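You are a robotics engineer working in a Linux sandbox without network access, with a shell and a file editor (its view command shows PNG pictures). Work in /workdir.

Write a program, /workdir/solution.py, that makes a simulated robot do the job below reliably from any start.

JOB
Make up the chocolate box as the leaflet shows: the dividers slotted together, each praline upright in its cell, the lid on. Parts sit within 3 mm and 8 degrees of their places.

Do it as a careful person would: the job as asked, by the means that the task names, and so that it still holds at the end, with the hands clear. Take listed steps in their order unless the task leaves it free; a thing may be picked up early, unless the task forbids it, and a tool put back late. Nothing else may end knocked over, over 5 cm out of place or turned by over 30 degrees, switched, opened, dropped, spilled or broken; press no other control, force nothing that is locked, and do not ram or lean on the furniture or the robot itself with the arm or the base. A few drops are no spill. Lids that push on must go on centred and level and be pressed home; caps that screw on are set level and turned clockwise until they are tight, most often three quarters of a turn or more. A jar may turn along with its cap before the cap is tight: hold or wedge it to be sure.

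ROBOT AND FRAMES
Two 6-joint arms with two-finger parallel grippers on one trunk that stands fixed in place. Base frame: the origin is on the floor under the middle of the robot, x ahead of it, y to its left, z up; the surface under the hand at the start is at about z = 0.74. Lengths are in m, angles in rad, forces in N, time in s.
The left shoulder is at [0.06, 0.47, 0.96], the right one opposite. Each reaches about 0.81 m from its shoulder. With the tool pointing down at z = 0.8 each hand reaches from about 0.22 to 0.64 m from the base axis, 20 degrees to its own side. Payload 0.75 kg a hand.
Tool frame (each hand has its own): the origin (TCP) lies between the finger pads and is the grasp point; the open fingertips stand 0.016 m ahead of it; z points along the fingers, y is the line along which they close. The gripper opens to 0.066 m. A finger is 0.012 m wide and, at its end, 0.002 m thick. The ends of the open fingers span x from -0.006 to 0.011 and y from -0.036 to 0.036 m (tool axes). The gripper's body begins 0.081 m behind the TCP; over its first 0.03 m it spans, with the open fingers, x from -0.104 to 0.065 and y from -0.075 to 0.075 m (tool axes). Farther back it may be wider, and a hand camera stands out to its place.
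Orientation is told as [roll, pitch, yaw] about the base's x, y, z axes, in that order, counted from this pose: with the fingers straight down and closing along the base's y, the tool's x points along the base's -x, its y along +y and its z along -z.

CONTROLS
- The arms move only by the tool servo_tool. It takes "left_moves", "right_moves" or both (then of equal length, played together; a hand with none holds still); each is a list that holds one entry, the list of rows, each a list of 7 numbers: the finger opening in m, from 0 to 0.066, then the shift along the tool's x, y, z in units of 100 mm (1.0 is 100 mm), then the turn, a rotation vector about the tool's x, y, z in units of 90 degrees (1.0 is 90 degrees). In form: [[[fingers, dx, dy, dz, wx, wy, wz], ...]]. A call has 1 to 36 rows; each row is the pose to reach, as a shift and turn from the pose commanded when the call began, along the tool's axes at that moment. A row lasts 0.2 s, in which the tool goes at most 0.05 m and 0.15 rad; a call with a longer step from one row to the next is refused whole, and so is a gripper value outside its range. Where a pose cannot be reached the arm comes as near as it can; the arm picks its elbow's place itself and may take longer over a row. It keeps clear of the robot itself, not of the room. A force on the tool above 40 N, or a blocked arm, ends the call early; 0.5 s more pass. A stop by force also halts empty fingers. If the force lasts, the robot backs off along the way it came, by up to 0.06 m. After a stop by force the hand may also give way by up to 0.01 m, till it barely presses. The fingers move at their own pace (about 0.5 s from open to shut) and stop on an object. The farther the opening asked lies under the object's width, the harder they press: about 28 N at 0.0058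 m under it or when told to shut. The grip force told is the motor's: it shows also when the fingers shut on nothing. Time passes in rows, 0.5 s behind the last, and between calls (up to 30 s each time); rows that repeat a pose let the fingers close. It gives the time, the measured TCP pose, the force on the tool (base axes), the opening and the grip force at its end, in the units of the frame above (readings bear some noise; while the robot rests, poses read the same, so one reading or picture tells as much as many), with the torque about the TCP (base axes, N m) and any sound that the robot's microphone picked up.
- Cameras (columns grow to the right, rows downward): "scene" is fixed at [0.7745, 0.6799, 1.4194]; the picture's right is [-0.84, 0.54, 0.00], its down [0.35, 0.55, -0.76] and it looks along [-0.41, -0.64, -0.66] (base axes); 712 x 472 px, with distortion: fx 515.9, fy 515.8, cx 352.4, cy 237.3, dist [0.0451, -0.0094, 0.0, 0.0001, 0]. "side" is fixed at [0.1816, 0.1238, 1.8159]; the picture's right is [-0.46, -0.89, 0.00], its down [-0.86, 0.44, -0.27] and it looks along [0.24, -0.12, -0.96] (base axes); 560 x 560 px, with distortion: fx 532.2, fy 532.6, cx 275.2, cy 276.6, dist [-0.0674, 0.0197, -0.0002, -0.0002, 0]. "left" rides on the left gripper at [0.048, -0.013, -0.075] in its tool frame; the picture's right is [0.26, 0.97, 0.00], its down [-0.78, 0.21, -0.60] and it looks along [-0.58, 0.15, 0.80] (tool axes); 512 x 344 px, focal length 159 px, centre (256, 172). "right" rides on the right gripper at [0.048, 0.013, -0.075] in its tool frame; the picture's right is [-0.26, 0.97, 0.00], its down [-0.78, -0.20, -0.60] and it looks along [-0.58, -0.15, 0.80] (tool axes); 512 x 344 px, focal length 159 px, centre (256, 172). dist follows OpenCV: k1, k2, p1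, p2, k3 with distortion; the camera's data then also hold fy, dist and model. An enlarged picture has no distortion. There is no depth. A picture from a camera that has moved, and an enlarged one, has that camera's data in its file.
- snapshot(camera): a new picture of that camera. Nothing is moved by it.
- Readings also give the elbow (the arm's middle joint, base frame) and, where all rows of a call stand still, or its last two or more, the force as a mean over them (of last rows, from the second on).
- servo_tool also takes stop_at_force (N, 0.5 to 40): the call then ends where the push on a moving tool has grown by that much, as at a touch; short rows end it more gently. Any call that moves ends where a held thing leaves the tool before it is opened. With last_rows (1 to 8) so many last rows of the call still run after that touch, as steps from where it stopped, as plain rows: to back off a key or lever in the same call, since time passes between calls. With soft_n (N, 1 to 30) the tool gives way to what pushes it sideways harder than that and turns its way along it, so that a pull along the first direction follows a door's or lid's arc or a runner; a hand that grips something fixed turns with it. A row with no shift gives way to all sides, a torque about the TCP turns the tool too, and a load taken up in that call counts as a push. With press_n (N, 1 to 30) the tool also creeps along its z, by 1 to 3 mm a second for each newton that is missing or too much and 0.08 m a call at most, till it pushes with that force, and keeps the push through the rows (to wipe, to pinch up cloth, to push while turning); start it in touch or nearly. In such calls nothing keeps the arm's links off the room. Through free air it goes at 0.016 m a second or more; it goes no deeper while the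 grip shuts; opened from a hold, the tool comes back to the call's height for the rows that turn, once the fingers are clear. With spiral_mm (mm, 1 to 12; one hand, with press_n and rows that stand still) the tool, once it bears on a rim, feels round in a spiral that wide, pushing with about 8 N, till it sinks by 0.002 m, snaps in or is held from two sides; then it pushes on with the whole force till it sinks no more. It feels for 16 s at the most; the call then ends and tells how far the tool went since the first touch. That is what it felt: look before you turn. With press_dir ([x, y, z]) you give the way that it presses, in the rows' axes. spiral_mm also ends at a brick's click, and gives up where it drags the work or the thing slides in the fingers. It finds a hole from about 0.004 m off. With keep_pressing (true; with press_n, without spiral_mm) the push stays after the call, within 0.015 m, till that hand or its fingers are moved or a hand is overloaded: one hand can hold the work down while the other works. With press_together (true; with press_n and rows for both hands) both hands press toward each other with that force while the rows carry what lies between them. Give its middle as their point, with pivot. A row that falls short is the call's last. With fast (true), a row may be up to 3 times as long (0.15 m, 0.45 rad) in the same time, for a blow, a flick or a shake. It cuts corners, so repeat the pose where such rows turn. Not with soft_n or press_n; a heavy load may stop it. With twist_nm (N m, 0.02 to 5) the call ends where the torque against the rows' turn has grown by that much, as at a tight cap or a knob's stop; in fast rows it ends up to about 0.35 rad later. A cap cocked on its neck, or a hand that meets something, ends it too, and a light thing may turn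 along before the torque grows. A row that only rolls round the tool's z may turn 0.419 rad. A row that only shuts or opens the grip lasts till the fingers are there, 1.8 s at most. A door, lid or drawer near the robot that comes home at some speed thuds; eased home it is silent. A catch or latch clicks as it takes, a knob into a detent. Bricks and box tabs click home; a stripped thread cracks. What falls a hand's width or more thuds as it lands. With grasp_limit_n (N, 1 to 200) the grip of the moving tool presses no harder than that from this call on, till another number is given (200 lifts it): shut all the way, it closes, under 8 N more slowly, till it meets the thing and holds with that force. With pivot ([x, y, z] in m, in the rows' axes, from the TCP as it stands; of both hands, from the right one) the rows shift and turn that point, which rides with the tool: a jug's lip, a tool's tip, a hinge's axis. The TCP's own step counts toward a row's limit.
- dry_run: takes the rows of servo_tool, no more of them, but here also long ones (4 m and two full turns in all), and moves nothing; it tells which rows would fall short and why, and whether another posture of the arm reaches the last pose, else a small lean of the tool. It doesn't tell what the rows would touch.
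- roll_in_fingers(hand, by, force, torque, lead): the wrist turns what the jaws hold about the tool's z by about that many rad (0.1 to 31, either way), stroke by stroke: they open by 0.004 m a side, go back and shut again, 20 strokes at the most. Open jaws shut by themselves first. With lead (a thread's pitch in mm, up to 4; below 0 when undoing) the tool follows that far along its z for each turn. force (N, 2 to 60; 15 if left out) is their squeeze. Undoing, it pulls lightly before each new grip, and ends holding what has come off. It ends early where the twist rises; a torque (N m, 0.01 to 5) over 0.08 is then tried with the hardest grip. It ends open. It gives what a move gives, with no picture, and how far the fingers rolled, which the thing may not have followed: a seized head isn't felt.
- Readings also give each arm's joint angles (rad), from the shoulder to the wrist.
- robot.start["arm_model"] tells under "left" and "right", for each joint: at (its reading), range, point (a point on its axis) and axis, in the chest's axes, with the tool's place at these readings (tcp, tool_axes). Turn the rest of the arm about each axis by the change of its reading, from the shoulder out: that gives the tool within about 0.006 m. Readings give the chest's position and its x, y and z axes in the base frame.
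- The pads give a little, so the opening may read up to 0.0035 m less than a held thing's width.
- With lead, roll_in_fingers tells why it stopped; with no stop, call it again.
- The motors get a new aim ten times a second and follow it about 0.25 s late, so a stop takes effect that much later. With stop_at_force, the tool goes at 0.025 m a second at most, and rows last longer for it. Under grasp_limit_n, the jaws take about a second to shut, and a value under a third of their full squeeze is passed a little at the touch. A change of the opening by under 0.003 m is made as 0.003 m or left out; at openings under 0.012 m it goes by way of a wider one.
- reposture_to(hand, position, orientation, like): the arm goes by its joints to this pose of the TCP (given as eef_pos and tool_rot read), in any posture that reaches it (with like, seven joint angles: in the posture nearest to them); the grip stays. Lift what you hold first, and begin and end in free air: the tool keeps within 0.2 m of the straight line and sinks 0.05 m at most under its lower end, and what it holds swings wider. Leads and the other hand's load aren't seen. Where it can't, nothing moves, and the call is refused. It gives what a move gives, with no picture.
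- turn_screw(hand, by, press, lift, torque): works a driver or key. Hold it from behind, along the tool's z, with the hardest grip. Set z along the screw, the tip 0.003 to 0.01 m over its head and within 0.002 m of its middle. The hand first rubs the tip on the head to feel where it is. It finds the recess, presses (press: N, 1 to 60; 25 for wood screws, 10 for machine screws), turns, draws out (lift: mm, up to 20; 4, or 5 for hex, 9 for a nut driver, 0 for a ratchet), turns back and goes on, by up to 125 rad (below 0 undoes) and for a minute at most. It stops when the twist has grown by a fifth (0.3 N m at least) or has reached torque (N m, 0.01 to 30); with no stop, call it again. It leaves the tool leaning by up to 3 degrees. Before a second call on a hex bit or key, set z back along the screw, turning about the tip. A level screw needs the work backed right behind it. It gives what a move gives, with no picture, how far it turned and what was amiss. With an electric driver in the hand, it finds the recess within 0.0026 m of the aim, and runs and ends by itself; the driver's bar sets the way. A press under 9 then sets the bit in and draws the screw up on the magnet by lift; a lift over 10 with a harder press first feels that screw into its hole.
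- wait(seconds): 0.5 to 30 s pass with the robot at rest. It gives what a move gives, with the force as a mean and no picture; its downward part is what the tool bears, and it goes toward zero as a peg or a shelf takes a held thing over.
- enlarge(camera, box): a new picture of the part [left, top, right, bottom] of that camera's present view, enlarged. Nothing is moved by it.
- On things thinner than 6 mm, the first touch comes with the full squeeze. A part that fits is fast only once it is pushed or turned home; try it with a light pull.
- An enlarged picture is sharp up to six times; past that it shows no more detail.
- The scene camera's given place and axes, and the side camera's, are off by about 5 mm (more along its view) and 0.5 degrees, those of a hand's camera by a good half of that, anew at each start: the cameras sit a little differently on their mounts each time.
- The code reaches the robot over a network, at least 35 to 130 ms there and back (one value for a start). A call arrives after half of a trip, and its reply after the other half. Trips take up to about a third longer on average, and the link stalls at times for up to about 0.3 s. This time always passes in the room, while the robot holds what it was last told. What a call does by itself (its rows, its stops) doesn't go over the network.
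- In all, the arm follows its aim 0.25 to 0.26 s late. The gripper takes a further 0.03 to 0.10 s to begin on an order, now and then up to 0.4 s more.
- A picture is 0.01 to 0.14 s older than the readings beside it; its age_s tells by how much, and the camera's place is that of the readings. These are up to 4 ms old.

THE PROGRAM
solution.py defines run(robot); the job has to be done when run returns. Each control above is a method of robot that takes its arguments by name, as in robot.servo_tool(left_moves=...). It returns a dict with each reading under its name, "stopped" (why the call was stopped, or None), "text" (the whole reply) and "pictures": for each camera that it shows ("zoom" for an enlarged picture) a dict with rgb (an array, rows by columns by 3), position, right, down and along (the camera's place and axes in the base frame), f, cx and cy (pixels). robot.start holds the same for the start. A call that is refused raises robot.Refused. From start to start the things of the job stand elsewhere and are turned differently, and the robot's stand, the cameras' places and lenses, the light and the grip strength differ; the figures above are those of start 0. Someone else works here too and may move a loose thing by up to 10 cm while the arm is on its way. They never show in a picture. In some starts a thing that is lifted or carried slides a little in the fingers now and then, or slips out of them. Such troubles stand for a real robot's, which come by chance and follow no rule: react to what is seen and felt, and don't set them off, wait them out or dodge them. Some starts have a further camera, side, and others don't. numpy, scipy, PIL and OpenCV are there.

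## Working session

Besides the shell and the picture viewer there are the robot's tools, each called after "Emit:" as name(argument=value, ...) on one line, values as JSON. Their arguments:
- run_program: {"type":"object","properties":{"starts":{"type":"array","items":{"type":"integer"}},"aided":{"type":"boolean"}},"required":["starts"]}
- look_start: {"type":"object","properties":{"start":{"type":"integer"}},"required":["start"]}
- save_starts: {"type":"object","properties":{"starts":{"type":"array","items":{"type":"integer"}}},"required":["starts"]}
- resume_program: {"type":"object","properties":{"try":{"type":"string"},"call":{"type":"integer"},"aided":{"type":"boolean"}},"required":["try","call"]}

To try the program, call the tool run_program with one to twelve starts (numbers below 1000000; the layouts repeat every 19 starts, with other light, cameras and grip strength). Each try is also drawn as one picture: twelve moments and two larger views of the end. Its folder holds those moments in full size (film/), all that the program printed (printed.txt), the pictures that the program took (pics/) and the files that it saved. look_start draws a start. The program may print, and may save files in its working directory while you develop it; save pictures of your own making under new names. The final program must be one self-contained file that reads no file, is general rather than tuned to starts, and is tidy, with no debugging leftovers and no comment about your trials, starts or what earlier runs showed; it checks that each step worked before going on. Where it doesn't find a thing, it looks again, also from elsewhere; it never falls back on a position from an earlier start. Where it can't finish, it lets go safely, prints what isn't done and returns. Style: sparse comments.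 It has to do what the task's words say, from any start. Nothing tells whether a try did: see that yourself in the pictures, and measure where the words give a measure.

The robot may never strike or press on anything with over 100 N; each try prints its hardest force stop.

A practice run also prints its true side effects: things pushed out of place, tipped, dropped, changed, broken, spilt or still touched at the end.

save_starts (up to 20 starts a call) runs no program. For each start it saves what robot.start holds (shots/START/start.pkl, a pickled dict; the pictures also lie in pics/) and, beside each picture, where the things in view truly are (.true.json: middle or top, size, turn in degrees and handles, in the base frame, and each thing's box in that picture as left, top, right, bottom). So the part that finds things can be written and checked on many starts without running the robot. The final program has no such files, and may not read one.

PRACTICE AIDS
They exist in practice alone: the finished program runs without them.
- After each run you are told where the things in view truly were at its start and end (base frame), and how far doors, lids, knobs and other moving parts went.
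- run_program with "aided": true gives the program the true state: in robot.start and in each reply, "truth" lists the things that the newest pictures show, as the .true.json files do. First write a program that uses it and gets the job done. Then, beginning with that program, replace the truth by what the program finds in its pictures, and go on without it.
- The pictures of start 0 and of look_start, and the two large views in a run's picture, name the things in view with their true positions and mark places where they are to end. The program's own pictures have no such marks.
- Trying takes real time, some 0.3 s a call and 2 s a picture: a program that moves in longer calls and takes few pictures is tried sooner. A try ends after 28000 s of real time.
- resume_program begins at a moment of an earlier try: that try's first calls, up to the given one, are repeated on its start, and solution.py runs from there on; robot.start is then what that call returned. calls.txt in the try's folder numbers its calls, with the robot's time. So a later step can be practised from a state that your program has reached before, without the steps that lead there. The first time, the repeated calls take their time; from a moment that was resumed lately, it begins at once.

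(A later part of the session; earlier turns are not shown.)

```bash
cd /workdir; cat src/10_geom.py src/20_vision.py src/40_arm.py
```

```text
"""Makes up the chocolate box: dividers, pralines, lid."""
import re
from functools import cache, partial

import cv2
import numpy as np
from scipy.optimize import least_squares
from scipy.spatial import ConvexHull
from scipy.spatial.transform import Rotation

MM = 1e-3
DEG = np.pi / 180
UP = np.array([0.0, 0.0, 1.0])


class Trouble(Exception):
    """A step did not work out."""


class Stopped(Trouble):
    """A move ended early; the hand has backed off."""


# ---------------------------------------------------------------- geometry

def turn(vector):
    return cv2.Rodrigues(np.array(vector, float))[0]


def turn_of(R):
    return Rotation.from_matrix(R).as_rotvec()


def about_z(angle):
    return turn([0, 0, angle])


def wrap(angle, period=2 * np.pi):
    return (angle + period / 2) % period - period / 2


def norm(v):
    return float(np.linalg.norm(v))


def heading(v):
    return float(np.arctan2(v[1], v[0]))


def pointing_down(yaw, lean=0.0):
    """Tool axes that face along yaw, with the fingers leaning forward by lean."""
    return about_z(yaw) @ turn([0, -lean, 0]) @ np.diag([-1.0, 1.0, -1.0])


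class Pose:
    def __init__(self, p=(0, 0, 0), R=np.eye(3)):
        self.p, self.R = np.array(p, float), np.array(R, float)

    def __matmul__(self, other):
        if isinstance(other, Pose):
            return Pose(self.p + self.R @ other.p, self.R @ other.R)
        return np.asarray(other, float) @ self.R.T + self.p

    def __add__(self, shift):
        return Pose(self.p + shift, self.R)

    @property
    def inv(self):
        return Pose(-self.R.T @ self.p, self.R.T)

    @property
    def yaw(self):
        return heading(self.R[:, 0])

    @property
    def tilt(self):
        return float(np.arccos(np.clip(self.R[2, 2], -1, 1)))

    @property
    def vector(self):
        return np.r_[self.p, turn_of(self.R)]


def moved(vector):
    return Pose(vector[:3], turn(vector[3:]))


def flat(x, y, z, yaw):
    return Pose([x, y, z], about_z(yaw))


# ---------------------------------------------------------------- pictures and model fitting

RED, GOLD, BLUE, WHITE, DARK, SHINE, MAT, CUP, OTHER = range(1, 10)


def ramp(x, low, high):
    return np.clip((x - low) / (high - low), 0, 1)


def likeness(rgb, stuff):
    """Grows the more a colour looks like this stuff; only differences count for SHINE, WHITE and DARK."""
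    log = np.log(rgb + 12.0)
    red, yellow = log[..., 0] - log[..., 1], log[..., 1] - log[..., 2]
    if stuff == RED:
        return ramp(red, 0.35, 0.8)
    if stuff == GOLD:
        return ramp(yellow, 0.3, 0.6) * ramp(red, 0.85, 0.6)
    if stuff == SHINE:
        return likeness(rgb, GOLD) + 1.5 * log[..., 1]
    if stuff == BLUE:
        return ramp(yellow, -0.15, -0.45)
    if stuff == MAT:
        return ramp(red + 0.5 * yellow, 0.14, 0.02) * ramp(rgb.max(-1), 45, 70)
    if stuff == CUP:
        brown = np.maximum(ramp(red - 0.8 * yellow, 0.02, 0.14), ramp(rgb.max(-1), 32, 20))
        return brown * ramp(red, 0.85, 0.6) * ramp(yellow, -0.2, -0.08) * ramp(rgb.max(-1), 125, 95)
    if stuff == WHITE:
        return 1.5 * log.min(-1)
    return -1.2 * log.max(-1)


class View:
    def __init__(self, picture):
        self.rgb = picture["rgb"].astype(np.float32)
        axes = np.array([picture["right"], picture["down"], picture["along"]]).T
        self.pose = Pose(picture["position"], Rotation.from_matrix(axes).as_matrix())
        self.f = picture["f"]
        self.centre = np.array([picture["cx"], picture["cy"]]) - 0.5
        self.dist = picture.get("dist", (0, 0))
        self.size = np.array(self.rgb.shape[1::-1])
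        self.hidden = np.zeros(self.rgb.shape[:2], np.uint8)

    def depth(self, points):
        return (np.asarray(points) - self.pose.p) @ self.pose.R[:, 2]

    def project(self, points):
        q = self.pose.inv @ points
        x = q[..., :2] / np.maximum(q[..., 2:], 2 * MM)
        if self.dist[0]:
            r = np.minimum((x * x).sum(-1, keepdims=True), 1.5)
            x = x * (1 + self.dist[0] * r + self.dist[1] * r * r)
        return x * self.f + self.centre

    def rays(self, pixels):
        x = (np.asarray(pixels) - self.centre) / self.f
        return np.concatenate([x, np.ones_like(x[..., :1])], -1) @ self.pose.R.T

    def colours(self, pixels):
        u = np.asarray(pixels, np.float32)
        return cv2.remap(self.rgb, u[..., 0], u[..., 1], cv2.INTER_LINEAR, borderMode=cv2.BORDER_REPLICATE)

    def shows(self, pixels, margin=2):
        inside = (pixels >= margin).all(-1) & (pixels <= self.size - 1 - margin).all(-1)
        u = np.clip(np.round(pixels), 0, self.size - 1).astype(int)
        return inside & (self.hidden[u[..., 1], u[..., 0]] == 0)

    def paint(self, mask, points, value=1):
        outline = cv2.convexHull(np.round(np.clip(self.project(points), -2e4, 2e4) * 8).astype(np.int32))
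        cv2.fillConvexPoly(mask, outline, value, cv2.LINE_8, 3)


class Part:
    """A convex solid of one stuff, from its corners in mm."""

    def __init__(self, corners, stuff):
        hull = ConvexHull(np.array(corners, float) * MM)
        self.stuff, self.corners = stuff, hull.points[hull.vertices]
        _, first, face = np.unique(hull.equations.round(6) + 0.0, axis=0, return_index=True, return_inverse=True)
        face = face.ravel()
        self.planes = hull.equations[first]
        edges = [(np.delete(hull.simplices[i], k), face[i], face[j])
                 for i, row in enumerate(hull.neighbors) for k, j in enumerate(row) if face[i] < face[j]]
        self.edges = hull.points[np.array([e[0] for e in edges])]
        self.sides = np.array([e[1:] for e in edges])

    def outline(self, eye, step):
        """Points on the edges that bound the solid as seen from eye, and their directions."""
        front = self.planes[:, :3] @ eye + self.planes[:, 3] > 0
        edges = self.edges[front[self.sides[:, 0]] != front[self.sides[:, 1]]]
        along = edges[:, 1] - edges[:, 0]
        length = np.linalg.norm(along, axis=1)
        count = np.maximum(np.where(length > 1.5 * MM, 2, 1), np.round(length / step)).astype(int)
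        which = np.repeat(np.arange(len(edges)), count)
        share = (np.arange(len(which)) - (np.cumsum(count) - count)[which] + 0.5) / count[which]
        return edges[which, 0] + along[which] * share[:, None], (along / length[:, None])[which]

    def hit(self, eye, rays):
        speed = rays @ self.planes[:, :3].T
        t = -(self.planes[:, :3] @ eye + self.planes[:, 3]) / np.where(speed == 0, 1e-12, speed)
        enter, leave = np.where(speed < 0, t, -np.inf).max(1), np.where(speed < 0, np.inf, t).min(1)
        return np.where((enter < leave) & (enter > 0), enter, np.inf)


def cast(bodies, eye, rays):
    depth, stuff = np.full(len(rays), np.inf), np.zeros(len(rays), int)
    for shape, pose in bodies:
        local_eye, local_rays = pose.inv @ eye, rays @ pose.R
        for part in shape:
            t = part.hit(local_eye, local_rays)
            stuff[t < depth] = part.stuff
            depth = np.minimum(depth, t)
    return depth, stuff


def contour(view, shape, pose, stuff, step, others=()):
    """Visible border of a stuff: model points, pixels, outward normals, depths."""
    found = [part.outline(pose.inv @ view.pose.p, step) for part in shape if stuff != SHINE or part.stuff == SHINE]
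    points, along = np.vstack([f[0] for f in found]), np.vstack([f[1] for f in found])
    pixels, depth = view.project(pose @ points), view.depth(pose @ points)
    tangent = view.project(pose @ (points + along * 1e-4)) - pixels
    length = np.linalg.norm(tangent, axis=1)
    keep = (depth > 0.02) & (length * depth > 0.1e-4 * view.f) & view.shows(pixels, 3)
    points, pixels, depth = points[keep], pixels[keep], depth[keep]
    normal = tangent[keep][:, ::-1] * [-1, 1] / length[keep, None]
    aside = normal * (3e-5 * view.f / depth)[:, None]
    bodies = [(shape, pose), *others]
    (t0, s0), (t1, s1) = (cast(bodies, view.pose.p, view.rays(pixels + k * aside)) for k in (-1, 1))
    if stuff == GOLD:
        s0, s1 = np.where(s0 == SHINE, GOLD, s0), np.where(s1 == SHINE, GOLD, s1)
    keep = ((s0 == stuff) != (s1 == stuff)) & (np.minimum(t0, t1) > depth - 1.2 * MM)
    normal = np.where((s0 == stuff)[:, None], normal, -normal)
    return points[keep], pixels[keep], normal[keep], depth[keep]


def find_edges(view, pixels, normal, stuff, reach):
    """Where, along each normal and within reach pixels, the stuff ends."""
    m = 4
    x = np.arange(-2 * int(reach + 4), 2 * int(reach + 4) + 1) * 0.5
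    line = pixels[:, None] + x[None, :, None] * normal[:, None]
    tangent = (normal[:, ::-1] * [-1, 1])[:, None]
    rgb = sum(view.colours(line + k * tangent) for k in (-1, 0, 1)) / 3
    like = likeness(rgb, stuff)

    def at(values, k):
        return values[:, m + 1 + k:len(x) - m - 1 + k]

    drop = np.minimum(np.maximum(at(like, -m), at(like, -2)) - at(like, m), 1)
    slope = np.linalg.norm(at(rgb, 1) - at(rgb, -1), axis=-1)
    score = np.where(drop > 0.3, drop * np.sqrt(slope), 0) * np.exp(-0.5 * (at(x[None], 0) / reach) ** 2)
    best = score.argmax(1) + m + 1
    window = rgb[np.arange(len(rgb))[:, None], best[:, None] + np.arange(-m - 1, m + 2)]
    rise = (window * (window[:, -2] - window[:, 1])[:, None]).sum(-1)
    rise = rise[:, 2:] - rise[:, :-2]
    rise = np.maximum(rise - 0.35 * rise.max(1, keepdims=True), 0)
    offset = x[best] + (rise * np.arange(-m, m + 1) * 0.5).sum(1) / (rise.sum(1) + 1e-6)
    edge = pixels + offset[:, None] * normal
    return edge, (score.max(1) > 0.8) & view.shows(edge + 2 * normal) & view.shows(edge - 2 * normal)


class Fit:
    """Pose of a shape that best explains its borders in the views.

    sigma: how far (m, rad, in the shape's axes) it may lie from the guess; reach: search widths in mm."""

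    def __init__(self, views, shape, guess, stuffs, sigma, reach=(4, 2, 1), step=2 * MM, others=()):
        self.pose, self.share, self.count, self.info = guess, 0.0, 0, np.zeros((6, 6))
        stiff = 1 / np.array(sigma) ** 2
        for width in reach:
            self.marks, expected = [], 0
            for view in views:
                for stuff in stuffs:
                    points, pixels, normal, depth = contour(view, shape, self.pose, stuff, step, others)
                    if len(points):
                        wide = max(2.0, width * MM * view.f / np.median(depth))
                        edge, ok = find_edges(view, pixels, normal, stuff, wide)
                        self.marks.append((view, points[ok], edge[ok], normal[ok]))
                        expected += len(points)
            if sum(len(mark[1]) for mark in self.marks) < 8:
                return
            for k in range(7):
                slopes, miss, noise = self.misses()
                scale = np.maximum(1.5 * noise, 0.6 * width * MM * 0.7 ** k)
                weight = 0.25 / (noise * (1 + (miss / scale) ** 2)) ** 2
                self.info = slopes.T @ (slopes * weight[:, None])
                pull = slopes.T @ (weight * miss) + stiff * (self.pose.inv @ guess).vector
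                self.pose = self.pose @ moved(np.linalg.solve(self.info + np.diag(stiff), pull))
        self.count = int((np.abs(miss) < 3 * noise).sum())
        self.share = self.count / expected

    @staticmethod
    def best(views, shape, guesses, *args, **options):
        return max((Fit(views, shape, guess, *args, **options) for guess in guesses), key=lambda fit: fit.count)

    def misses(self):
        slopes, miss, noise = [], [], []
        for view, points, edge, normal in self.marks:
            q = view.pose.inv @ (self.pose @ points)
            pixel = q[:, 2] / view.f
            out = np.c_[normal, -(normal * q[:, :2]).sum(1) / q[:, 2]] @ view.pose.R.T @ self.pose.R
            slopes.append(np.c_[out, np.cross(points, out)])
            miss.append(((edge - view.project(self.pose @ points)) * normal).sum(1) * pixel)
            noise.append(np.hypot(0.3 * pixel, 0.12 * MM))
        return np.vstack(slopes), np.concatenate(miss), np.concatenate(noise)


# ---------------------------------------------------------------- arms

JOINTS = [0, 1, 3, 4, 5, 6]
WIDE = 0.066
WRIST = np.array([0, 0, -0.2])
BASE_FRONT, BASE_TOP, POST = 0.19, 0.855, 0.13


class Chain:
    """Kinematics of one arm."""

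    def __init__(self, start, side):
        model = start["arm_model"][side]
        chest = Pose(start["chest position"], Rotation.from_matrix(np.array(start["chest axes"]).T).as_matrix())
        self.rest, self.limits = np.array(model["at"])[JOINTS], np.array(model["range"])[JOINTS]
        self.points = chest @ np.array(model["point"])[JOINTS]
        axes = np.array(model["axis"])[JOINTS] @ chest.R.T
        self.axes = axes / np.linalg.norm(axes, axis=1, keepdims=True)
        self.tool = chest @ Pose(model["tcp"], Rotation.from_matrix(np.array(model["tool_axes"]).T).as_matrix())
        self.shoulder = self.points[1]

    def frames(self, q):
        frames = [Pose()]
        for axis, point, angle in zip(self.axes, self.points, q - self.rest):
            R = turn(axis * angle)
            frames.append(frames[-1] @ Pose(point - R @ point, R))
        return frames

    def pose(self, q):
        return self.frames(q)[-1] @ self.tool

    def joints(self, goal, seed=None):
        if seed is None:
            swing, way = heading(goal @ WRIST - self.shoulder), self.axes[0, 2]
            q = np.array([way * swing, 0.5, 1.3, 0, 1.3, wrap(way * (swing + np.pi / 2 - heading(goal.R[:, 1])))])
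        else:
            q = np.array(seed)
        for _ in range(40):
            frames = self.frames(q)
            pose = frames[-1] @ self.tool
            miss = np.r_[goal.p - pose.p, turn_of(goal.R @ pose.R.T)]
            if np.abs(miss).max() < 1e-6:
                if seed is None:
                    q[5] = wrap(q[5])
                return q
            axes = np.array([f.R @ axis for f, axis in zip(frames, self.axes)])
            points = np.array([f @ point for f, point in zip(frames, self.points)])
            slopes = np.c_[np.cross(axes, pose.p - points), axes].T
            change = np.linalg.solve(slopes.T @ slopes + 1e-6 * np.eye(6), slopes.T @ miss)
            q += change * min(1, 0.4 / np.abs(change).max())
        return None


class Arm:
    """Moves by true poses: offsets hold the calibration; the aim leads each joint by its sag and friction."""

    def __init__(self, robot, side):
        self.robot, self.side, self.chain = robot, side, Chain(robot.start, side)
        self.outward = np.sign(self.chain.shoulder[1])
        self.offsets, self.way, self.learned = np.zeros(6), np.zeros(6), np.zeros((2, 6))
        self.opening = WIDE
        self.read(robot.start)
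        self.aim = self.q + self.lead(self.q, self.way)
        self.given_mount = self.mount = self.chain.pose(self.q).inv @ View(robot.start["pictures"][side]).pose
        self.lens = View(robot.start["pictures"][side])

    def read(self, reply):
        R = Rotation.from_euler("xyz", reply[self.side + "_tool_rot"]).as_matrix() @ pointing_down(0)
        self.q = np.array(reply[self.side + "_joint angles"])[JOINTS]
        exact = self.chain.joints(Pose(reply[self.side + "_eef_pos"], R), self.q)
        self.q = self.q if exact is None else exact
        self.gap = reply[self.side + "_finger_gap"]
        self.force = np.array(reply[self.side + "_wrist_force"])
        self.reply = reply

    @property
    def pose(self):
        return self.chain.pose(self.q + self.offsets)

    @property
    def camera(self):
        return self.pose @ self.mount

    def lead(self, q, way):
        out = norm((self.chain.pose(q) @ WRIST - self.chain.shoulder)[:2]) - 0.4
        sag = np.array([0, -0.8 - 3.3 * out, -0.48, 0, 0, 0])
        friction = np.array([0.1, 0.75 + 1.5 * out, 0.32, 0.2, 0.27, 0.22])
        return (sag + way * friction) * DEG + ((1 - way) * self.learned[0] + (1 + way) * self.learned[1]) / 2

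    def bearing(self, point):
        return heading(point - self.chain.shoulder)

    def stretch(self, pose):
        return norm(pose @ WRIST - self.chain.shoulder)

    def can(self, pose, most=0.58):
        """Whether the pose is within easy reach, clear of the robot's base and of the wrist's singular posture."""
        hand = pose @ HAND_POINTS
        at_post = np.linalg.norm(hand[:, :2] - self.chain.shoulder[:2], axis=1) < POST
        if self.stretch(pose) > most or (at_post | (hand[:, 0] < BASE_FRONT) & (hand[:, 2] < BASE_TOP)).any():
            return False
        q = self.chain.joints(pose)
        return q is not None and q[4] > 0.3 and bool(((q > self.chain.limits[:, 0] + 0.12) & (q < self.chain.limits[:, 1] - 0.12)).all())

    def hulls(self):
        pose, frames = self.pose, self.chain.frames(self.q + self.offsets)
        cube = np.array(cuboid(*[(-0.045, 0.045)] * 3))
        forearm = np.vstack([frames[3] @ self.chain.points[2] + cube, pose @ WRIST + cube])
        return [pose @ hull for hull in finger_hulls(self.gap) + HAND_HULLS] + [forearm]

    def play(self, aims, **options):
        """Plays joint aims as rows; tells whether they ran to their end."""
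        for first in range(0, len(aims), 36):
            origin, rows = self.chain.pose(self.aim).inv, []
            for self.aim in aims[first:first + 36]:
                step = (origin @ self.chain.pose(self.aim)).vector
                rows.append([float(v) for v in (self.opening, *step[:3] * 10, *step[3:] * 2 / np.pi)])
            self.read(self.robot.servo_tool(**{self.side + "_moves": [rows]}, **options))
            shortfall = max(map(float, re.findall(r"short by ([\d.]+) m", self.reply["text"])), default=0)
            if 'out of reach' in self.reply['text']: log('SHORTFALL',[l for l in self.reply['text'].splitlines() if 'reach' in l])  #DBG
            if self.reply["stopped"] or shortfall > 2.5 * MM:
                log('STOP',self.side,self.reply["stopped"],self.force,self.reply['t'],self.pose)  #DBG
                return False
        return True

    def send(self, aims, **options):
        if not self.play(aims, **options):
            reason = self.reply["stopped"] or "out of reach"
            self.back_off()
            raise Stopped(f"the {self.side} arm was stopped: {reason}")

    def back_off(self):
        """Rises a little. After a stop or a push the command is unknown, so it is reckoned anew there."""
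        start = self.aim = self.q
        end = self.chain.joints(self.chain.pose(start) + UP * 0.04, start)
        self.play([start + (end - start) * k / 6 for k in range(1, 7)] if end is not None else [start])
        self.way = np.sign(self.q - start) * (np.abs(self.q - start) > 0.3 * DEG)
        self.aim = self.q + self.lead(self.q, self.way)

    def learn(self, before):
        lag = self.aim - self.q - self.lead(self.q, self.way)
        for row, way in zip(self.learned, (-1, 1)):
            row += 0.3 * np.clip(lag, -0.6 * DEG, 0.6 * DEG) * (self.way == way) * ((self.q - before) * way > 0.25 * DEG)

    def follow(self, path, **options):
        """Leads the joints along these true angles."""
        aims, aim, at, before = [], self.aim, self.q.copy(), self.q
        for q in path:
            q = q - self.offsets
            go = np.abs(q - at) > 0.1 * DEG
            self.way, at = np.where(go, np.sign(q - at), self.way), np.where(go, q, at)
            last, aim = aim, np.where(go, q + self.lead(q, self.way), aim)
            count = self.rows_between(last, aim, 0.048, 0.145)
            aims += [last + (aim - last) * k / count for k in range(1, count + 1)]
        self.send(aims, **options)
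        self.learn(before)

    def rows_between(self, a, b, shift, angle):
        for count in range(1, 200):
            poses = [self.chain.pose(a + (b - a) * k / count) for k in range(count + 1)]
            steps = np.array([(p.inv @ q).vector for p, q in zip(poses, poses[1:])])
            over = max(np.linalg.norm(steps[:, :3], axis=1).max() / shift, np.linalg.norm(steps[:, 3:], axis=1).max() / angle)
            if over <= 1:
                break
        return count

    def line(self, *goals, step=0.02, **options):
        path, q, at = [], self.q + self.offsets, self.pose
        for goal in goals:
            spin = turn_of(goal.R @ at.R.T)
            count = int(max(norm(goal.p - at.p) / step, norm(spin) / min(0.12, 12 * step))) + 1
            for k in np.arange(1, count + 1) / count:
                q = self.chain.joints(Pose(at.p + (goal.p - at.p) * k, turn(spin * k) @ at.R), q)
                if q is None:
                    raise Trouble("a place is out of reach")
                path.append(q)
            at = goal
        self.follow(path, **options)

    def slopes(self, point):
        """How each joint moves a point of the tool outward, sideways and up, and how it turns the tool about z."""
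        frames = self.chain.frames(self.q + self.offsets)
        axes = np.array([f.R @ axis for f, axis in zip(frames, self.chain.axes)])
        pivots = np.array([f @ pivot for f, pivot in zip(frames, self.chain.points)])
        R = about_z(self.bearing(self.pose.p))
        return np.c_[np.cross(axes, self.pose @ point - pivots) @ R, axes[:, 2]].T, R

    def trim(self, goal, point=(0, 0, 0), within=(0.6, 0.6, 1.2), tries=16):
        """Brings a point of the tool within so many mm (outward, sideways, up) of its goal.

        The joints stick and slip by about a millimetre, so it tries repeatedly and with as few as will do."""
        within, extra = np.r_[np.array(within) * MM, 0.7 * DEG], np.zeros(6)
        for attempt in range(tries + 1):
            slopes, R = self.slopes(point)
            miss = np.r_[(goal @ point - self.pose @ point) @ R, turn_of(goal.R @ self.pose.R.T)[2]]
            good = (np.abs(miss) < within * max(1, 2 * attempt / tries)).all()
            if good or attempt == tries or norm(miss[:3]) > 0.02:
                log('     trim',attempt,good,(miss/[MM,MM,MM,DEG]).round(1))  #DBG
                return good
            joints = np.array([4 if abs(slopes[0, 4]) > 0.11 else 2, 0, 1, 5])
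            change, active = np.zeros(6), np.zeros(4, bool)
            for _ in range(3):
                active |= np.abs(miss - slopes @ change) > 0.9 * within
                change[joints[active]] = np.linalg.lstsq(slopes[active][:, joints[active]], miss[active], rcond=0.02)[0]
            change *= min(1, 1.5 * DEG / np.abs(change).max())
            before, self.way = self.q, np.sign(change)
            extra *= np.sign(extra) == self.way
            self.send([self.q + 0.8 * change + extra + self.lead(self.q, self.way)])
            self.learn(before)
            stuck = (self.q - before) * self.way < 0.35 * np.abs(change)
            extra = stuck * np.clip(extra + self.way * np.array([0.07, 0.14, 0.1, 0, 0.13, 0.15]) * DEG, -0.6 * DEG, 0.6 * DEG)

    def swing(self, goal, step=0.035, **options):
        a, b = self.q + self.offsets, self.chain.joints(goal)
        if b is None:
            raise Trouble("a place is out of reach")
        count = self.rows_between(a, b, step, 4 * step)
        self.follow([a + (b - a) * k / count for k in range(1, count + 1)], **options)

    def carry(self, goal):
        """Across at the greater of the two heights."""
        height = max(self.pose.p[2], goal.p[2])
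        self.line(self.pose + UP * (height - self.pose.p[2]))
        self.swing(goal + UP * (height - goal.p[2]), step=0.025)
        self.line(goal)

    def grip(self, opening, **options):
        self.opening = opening
        self.send([self.aim], **options)
```

```bash
cd /workdir; cat src/30_shapes.py src/50_find.py src/55_pralines_seen.py
```

```text
# ---------------------------------------------------------------- the things (mm; origin in the middle of the underside)

TABLE = 0.74
BOARD = TABLE + 6 * MM
FLOOR = 3.2 * MM
RIM = 30 * MM
DIVIDER_HEIGHT = 21 * MM
LID_HEIGHT = 14 * MM


def cuboid(xs, ys, zs):
    return [(x, y, z) for x in xs for y in ys for z in zs]


def plate(outline):
    return Part([(x, y, z) for x, z in outline for y in (-1, 1)], GOLD)


def top_edge(x0, x1):
    return Part(cuboid((x0, x1), (-1, 1), (21, 21.02)), SHINE)


def tooth(x0, x1, bevel0, bevel1):
    return [plate([(x0, 10.5), (x0, 18), (x0 + bevel0, 21), (x1 - bevel1, 21), (x1, 18), (x1, 10.5)]),
            top_edge(x0 + bevel0, x1 - bevel1)]


class Divider:
    """A kind of divider: its solids, its holder's, where it is pinched (mm) and how far askew it enters the box."""

    def __init__(self, parts, length, holder, along, depth, skew):
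        self.parts, self.length, self.along, self.depth, self.skew = parts, length, along * MM, depth * MM, skew * DEG
        self.holder = [Part(cuboid((-holder, holder), (1.4 * s, 9.4 * s), (0, 6)), OTHER) for s in (-1, 1)]

    def __iter__(self):
        return iter(self.parts)


BOX = ([Part(cuboid((-81.5, 81.5), (39 * s, 41.5 * s), (0, 30)), RED) for s in (-1, 1)]
       + [Part(cuboid((79 * s, 81.5 * s), (-39, 39), (0, 30)), RED) for s in (-1, 1)]
       + [Part(cuboid((-79, 79), (-39, 39), (0, 4.4)), OTHER)])
LONG = Divider([plate([(-78.5, 0), (78.5, 0), (78.5, 10.5), (-78.5, 10.5)])] + tooth(-78.5, -41.35, 0, 1.35)
               + tooth(-38.65, -1.35, 1.35, 1.35) + tooth(1.35, 38.65, 1.35, 1.35) + tooth(41.35, 78.5, 1.35, 0),
               length=157, holder=47, along=-20, depth=9, skew=15)
SHORT = Divider([plate([(-38.5, 10.5), (38.5, 10.5), (38.5, 21), (-38.5, 21)]), top_edge(-38.5, 38.5)]
                + [plate([(38.5 * s, 0), (2.7 * s, 0), (1.35 * s, 3), (1.35 * s, 10.5), (38.5 * s, 10.5)]) for s in (-1, 1)],
                length=77, holder=24, along=12, depth=7, skew=20)
LID = ([Part(cuboid((-84, 84), (-44, 44), (0, 14)), RED),
        Part(cuboid((-80.3, 80.3), (-40.3, 40.3), (14, 14.05)), OTHER),
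        Part(cuboid((-84.3, 84.3), (-9, 9), (0.2, 14.3)), GOLD)]
       + [Part(cuboid((3 * s,), (-9, 9), (14, 25)) + cuboid((22 * s, 39 * s), (-9, 9), (14, 38)), GOLD) for s in (-1, 1)])


def lathe(profile, stuff):
    angles = np.arange(18) * 20 * DEG
    return Part([(r * np.cos(a), r * np.sin(a), z) for r, z in profile for a in angles], stuff)


# A praline's origin is the middle of its cup's rim.
CUP_HEIGHT = 11 * MM
DOMES = {RED: [(11.9, 0), (11.7, 3.5), (10.3, 7), (7, 9.1), (2, 9.8)],
         GOLD: [(12.2, 0), (12.1, 6.5), (11.1, 8.9), (8.5, 10)],
         BLUE: [(12.2, 0), (11.5, 2.9), (9, 6.9), (5.4, 9.8), (1.3, 11.3)],
         WHITE: [(12.3, 0), (12.1, 4.6), (10.9, 7.4), (7.5, 9), (3, 9.3)]}
PRALINE = {colour: [lathe([(10.7, -10.7), (13.3, 0)], CUP), lathe(dome, colour)] for colour, dome in DOMES.items()}


def fingertips(gap):
    return [Part([(x, s * (gap * 500 + y), z) for x, y, z in cuboid((-2.5, 7.6), (0, 1.45), (16,))
                  + [(-11.4, 2.1, -14), (14.8, 2.1, -14), (-11.4, 14.7, -14), (13.5, 14.7, -14)]], DARK) for s in (-1, 1)]


def finger_hulls(gap):
    """Corner lists (m, tool axes) that enclose the fingers."""
    hulls = (cuboid((-3.3, 8.4), (-0.5, 2.2), (16.7,)) + cuboid((-19, 21), (3.5, 26), (-40,)),
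             cuboid((-19, 20), (4, 24), (-36,)) + cuboid((-23, 29), (4.5, 27), (-47, -58)) + cuboid((-23, 26), (4.5, 30), (-81,)))
    return [(np.array(hull) * MM + [0, gap / 2, 0]) * [1, s, 1] for hull in hulls for s in (-1, 1)]


HAND_HULLS = [np.array(cuboid((-104, 70), (-78, 78), (-62, -125))) * MM, np.array(cuboid((-70, 50), (-45, 45), (-125, -240))) * MM]
HAND_POINTS = np.array(cuboid(range(-104, 70, 13), range(-78, 79, 13), (-81,)) + cuboid((30, 50, 70), range(-39, 40, 13), (-64,))
                       + cuboid((-104, -60, 70), (-78, 0, 78), (-100, -125)) + cuboid((-70, 50), (-45, 45), range(-145, -250, -20))) * MM


def finger_points(gap):
    """Points on the fingers' outer edges (m, tool axes)."""
    return np.array([(x, s * (gap * 500 + y), 16 - h) for h in np.r_[0:20:0.5, 20:60:4] for s in (-1, 1)
                     for x in (-2.5 - 0.3 * h, 2.5, 7.6 + 0.24 * h) for y in (0, 1.45 + 0.44 * h)]) * MM


# ---------------------------------------------------------------- finding things on the table

CELL = 2 * MM
GRID = np.dstack(np.meshgrid(np.arange(0.16, 0.78, CELL), np.arange(-0.68, 0.76, CELL), indexing="ij"))
STANDING = (0.02, 0.02, 0.5 * MM, 0.003, 0.003, 0.2)
FREE = (0.02, 0.02, 0.02, 0.08, 0.08, 0.2)


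def rectified(view, z):
    """The picture as seen from above at height z, and how much each cell of it counts."""
    points = np.dstack([GRID, np.full(GRID.shape[:2], z)])
    pixels, depth = view.project(points), view.depth(points)
    steep = (view.pose.p[2] - z) / np.linalg.norm(points - view.pose.p, axis=-1)
    detail = np.minimum(view.f * CELL / np.maximum(depth, 0.05), 1.5)
    return view.colours(pixels), view.shows(pixels) * (depth > 0.05) * (steep > 0.4) * detail ** 2 * steep ** 3


def overhead(views, z, *measures):
    totals, weights = np.zeros((len(measures), *GRID.shape[:2])), 1e-3
    for view in views:
        rgb, weight = rectified(view, z)
        for total, measure in zip(totals, measures):
            total += weight * (measure(rgb) if callable(measure) else likeness(rgb, measure))
        weights = weights + weight
    return (totals / weights).astype(np.float32)


def footprint(pose, length, width):
    local = (GRID - pose.p[:2]) @ pose.R[:2, :2]
    return (np.abs(local) < np.array([length, width]) * MM / 2).all(-1)


def matches(score, z, count, apart, yaws=np.arange(0, 180, 5) * DEG):
    """Best places of a pattern; score gets a function that averages a map over a zone of the pattern."""
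    x, y = np.meshgrid(*[np.arange(-55, 56) * CELL / MM] * 2, indexing="ij")
    best, best_yaw = np.full(GRID.shape[:2], -9.0), np.zeros(GRID.shape[:2])
    for yaw in yaws:
        u, v = np.abs(x * np.cos(yaw) + y * np.sin(yaw)), np.abs(y * np.cos(yaw) - x * np.sin(yaw))

        def mean(layer, zone):
            mask = zone(u, v).astype(np.float32)
            return cv2.filter2D(layer, -1, mask / mask.sum(), borderType=cv2.BORDER_CONSTANT)

        mean.yaw = yaw
        value = score(mean)
        best_yaw[value > best] = yaw
        best = np.maximum(best, value)
    found = []
    for _ in range(count):
        at = np.unravel_index(best.argmax(), best.shape)
        found.append((float(best[at]), flat(*GRID[at], z, best_yaw[at])))
        best[np.linalg.norm(GRID - GRID[at], axis=-1) < apart] = -9
    return found


def border(length, width, inner, outer):
    def zone(u, v):
        beyond = np.maximum(u - length / 2, v - width / 2)
        return (beyond > inner) & (beyond < outer)
    return zone


def ribbon(u, v):
    return (u < 80) & (v < 7)


def box_candidates(views, packed=False):
    red, gold = overhead(views, TABLE + RIM / 2, RED, GOLD)

    def score(mean):
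        value = mean(red, border(163, 83, -5, 3)) - mean(red, border(163, 83, 15, 25))
        return value if packed else value - mean(red + gold, lambda u, v: (u < 55) & (v < 15))

    return [pose for value, pose in matches(score, TABLE, 3, 0.06) if value > 0.2]


def lid_candidates(views):
    red, gold = overhead(views, BOARD + LID_HEIGHT, RED, GOLD)

    def score(mean):
        return np.minimum(mean(gold, ribbon) - mean(gold, lambda u, v: (u < 80) & (v > 22) & (v < 38)),
                          2 * (mean(red, border(168, 88, -4, 1)) - mean(red, border(168, 88, 15, 25))))

    return [pose for value, pose in matches(score, BOARD, 2, 0.06) if value > 0.2]


def divider_candidates(views, length, clear):
    gold, mat = overhead(views, BOARD + DIVIDER_HEIGHT - MM, GOLD, MAT)
    gold = ramp(gold, 0.04, 0.2) * clear

    def beside(u, v):
        return (u < length / 2) & (v > 15) & (v < 22)

    def score(mean):
        def strip(low, high):
            return mean(gold, lambda u, v: (u >= low) & (u < high) & (v < 2.1))

        along = np.min([strip(k * length / 6, (k + 1) * length / 6) for k in range(3)], 0)
        return (along - strip(length / 2 + 3, length / 2 + 13) - mean(gold, beside)) * ramp(mean(mat, beside), 0.1, 0.4)

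    log('div',[(round(v,2),(p.p[:2]*1e3).astype(int).tolist()) for v,p in matches(score, BOARD, 2 if length>100 else 5, 0.04, np.arange(0, 180, 3) * DEG)])  #DBG
    return [pose for value, pose in matches(score, BOARD, 3, 0.04, np.arange(0, 180, 3) * DEG) if value > 0.55]


def oddness(rgb):
    """How much a place differs from the ground around it."""
    ground = cv2.medianBlur(rgb.astype(np.uint8), 31) + 12.0
    change = np.log((rgb + 12.0) / ground)
    tint = np.linalg.norm(change - change.mean(-1, keepdims=True), axis=-1)
    return np.maximum.reduce([ramp(tint, 0.15, 0.3), ramp(change.mean(-1), -0.45, -0.75), ramp(change[..., 2], 0.1, 0.3)])


def praline_candidates(views, clear):
    odd = overhead(views, TABLE + 0.018, oddness)[0]

    def score(mean):
        return (mean(odd, lambda u, v: np.hypot(u, v) < 12) - 1.5 * mean(odd, lambda u, v: np.abs(np.hypot(u, v) - 21) < 2)) * clear

    return [pose.p for value, pose in matches(score, TABLE + 0.014, 14, 0.022, [0]) if value > 0.3]


def ground_marks(views):
    """Where the mats lie, and what the leaflet covers: it is lighter and less yellow than the wood around it."""
    grey, green, blue = overhead(views, BOARD, MAT, lambda rgb: rgb[..., 1], lambda rgb: rgb[..., 2])
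    wood = ((grey < 0.1) & (green > 30) & (GRID[..., 0] > 0.35)).astype(np.float32)
    green, blue = (light * cv2.GaussianBlur(wood, (0, 0), 35) / (cv2.GaussianBlur(wood * light, (0, 0), 35) + 1e-6) for light in (green, blue))
    paper = cv2.morphologyEx(((green > 1.08) & (blue > 1.1 * green)).astype(np.uint8), cv2.MORPH_OPEN, np.ones((3, 3)))
    _, labels, sizes, _ = cv2.connectedComponentsWithStats(paper * (GRID[..., 0] > 0.56))
    leaflet = (labels > 0) & (sizes[labels, cv2.CC_STAT_WIDTH] * CELL > 0.15) & np.isin(labels, labels[GRID[..., 0] > 0.68])
    return cv2.morphologyEx((grey > 0.5).astype(np.uint8), cv2.MORPH_OPEN, np.ones((7, 7))) > 0, np.maximum.accumulate(leaflet)


def table_front(views):
    """How far each place lies behind the table's front edge."""
    colours = np.log(np.dstack(overhead(views, TABLE, *[lambda rgb, k=k: rgb[..., k] for k in range(3)])) + 12)
    jump = np.linalg.norm(colours[3:] - colours[:-3], axis=-1)
    columns = np.flatnonzero(np.abs(GRID[0, :, 1]) < 0.6)
    slopes, rows = np.arange(-4, 5) * 0.01, np.arange(10, 100)
    shifts = np.round(slopes[:, None] * GRID[0, columns, 1] / CELL).astype(int)
    score = np.percentile(jump[np.maximum(rows[:, None, None] + shifts, 0), columns], 35, axis=-1)
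    last = np.flatnonzero(score.max(1) > 0.3 * score.max())[-1]
    score[:max(last - 3, 0)] = 0
    row, slope = np.unravel_index(score.argmax(), score.shape)
    return GRID[..., 0] - GRID[rows[row] + 2, 0, 0] - slopes[slope] * GRID[..., 1]


def along_axis(p, axis):
    """A pose with this z axis."""
    spin = np.cross(UP, axis)
    return Pose(p, turn(spin / (norm(spin) + 1e-9) * np.arccos(np.clip(axis[2], -1, 1))) if axis[2] > -0.9999 else turn([np.pi, 0, 0]))


def directions(count):
    z, angle = np.linspace(1, -1, count), np.arange(count) * 2.39996
    return np.c_[np.sqrt(1 - z * z) * np.cos(angle), np.sqrt(1 - z * z) * np.sin(angle), z]


class Patch:
    """The part of a view around a point, seen straight on, rated for cup and for each dome."""

    SIDE, GRAIN = 84, 0.7 * MM

    def __init__(self, view, point):
        self.eye, distance = view.pose.p, norm(point - view.pose.p)
        self.pose = along_axis(self.eye, (point - self.eye) / distance)
        self.f = distance / self.GRAIN
        u = (np.arange(2 * self.SIDE) - self.SIDE + 0.5) / 2 / self.f
        pixels = view.project(self.pose @ (np.dstack([*np.meshgrid(u, u), np.ones((len(u), len(u)))]) * distance))
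        rgb, shown = view.colours(pixels), view.shows(pixels)
        pale = likeness(rgb, WHITE)
        ground = np.percentile(pale[shown & (np.hypot(*np.meshgrid(u, u)) * distance > 0.02)], 70) if shown.mean() > 0.5 else 9
        maps = {stuff: likeness(rgb, stuff) for stuff in (CUP, RED, GOLD, BLUE)}
        coloured = np.maximum.reduce(list(maps.values()))
        maps[WHITE] = 0.35 * (1 - coloured) + 0.65 * ramp(pale - ground, 0.1, 0.3) * (1 - coloured)
        for stuff in (RED, GOLD, BLUE):
            maps[stuff] = np.maximum(maps[stuff], 0.5 * ramp(rgb.max(-1), 215, 245) * ramp(pale - ground, 0.1, 0.3))
        self.maps = {stuff: cv2.resize(((2 * like - 1) * shown).astype(np.float32), (self.SIDE,) * 2, interpolation=cv2.INTER_AREA)
                     for stuff, like in maps.items()}

    def masks(self, colour, pose):
        """Where the cup and the dome would show."""
        cup, dome = masks = np.zeros((2, self.SIDE, self.SIDE), np.uint8)
        for mask, part in zip(masks, PRALINE[colour]):
            q = self.pose.inv @ (pose @ part.corners)
            pixels = q[:, :2] / q[:, 2:] * self.f + (self.SIDE - 1) / 2
            cv2.fillConvexPoly(mask, cv2.convexHull(np.round(pixels * 8).astype(np.int32)), 1, cv2.LINE_8, 3)
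        if (self.eye - pose.p) @ pose.R[:, 2] > 0:
            return cup > dome, dome > 0
        return cup > 0, dome > cup

    def score(self, colour, pose):
        cup, dome = self.masks(colour, pose)
        return (self.maps[CUP][cup].sum() + self.maps[colour][dome].sum()) * (self.GRAIN / (12.3 * MM)) ** 2 / np.pi

    def match(self, colour, pose):
        """Best score with the praline shifted across the view, and the ray to it there."""
        edge = self.SIDE // 2 - 24
        scores = sum(cv2.matchTemplate(self.maps[stuff], mask[edge:-edge, edge:-edge].astype(np.float32), cv2.TM_CCORR)
                     for stuff, mask in zip((CUP, colour), self.masks(colour, pose)))
        _, best, _, at = cv2.minMaxLoc(scores)
        return best, self.pose.R @ np.r_[(np.array(at) - edge) / self.f, 1]


def nearest_point(eyes, rays, guess):
    """Where the rays meet, leaning on the guess's height."""
    rows = [np.eye(3) - np.outer(ray, ray) / (ray @ ray) for ray in rays]
    prior = np.diag([1e-6, 1e-6, 0.02])
    return np.linalg.solve(sum(rows) + prior, sum(row @ eye for row, eye in zip(rows, eyes)) + prior @ guess)


class Praline:
    """Colour and pose of the praline near a point; real tells whether there is one."""

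    def __init__(self, views, point, colours=tuple(DOMES), axes=directions(120), height=5 * MM, others=()):
        patches, found = [Patch(view, point) for view in views], []
        for colour in colours:
            for axis in axes:
                scores, rays = zip(*[patch.match(colour, along_axis(point, axis)) for patch in patches])
                found.append((sum(scores), colour, axis, rays))
        found.sort(key=lambda each: -each[0])
        self.quality = -9
        for _, colour, axis, rays in found[:4]:
            guess = along_axis(nearest_point([patch.eye for patch in patches], rays, point), axis)
            fit = Fit(views, PRALINE[colour], guess, [CUP, colour], (height, height, height, 0.2, 0.2, 1e-3), (2.5, 1.5, 1), 2 * MM, others)
            quality = np.mean([patch.score(colour, fit.pose) for patch in patches])
            if quality > self.quality:
                self.quality, self.colour, self.pose, self.fit = quality, colour, fit.pose, fit
        self.real = self.quality > 0.45 and self.fit.share > 0.25 or self.fit.share > 0.65
```

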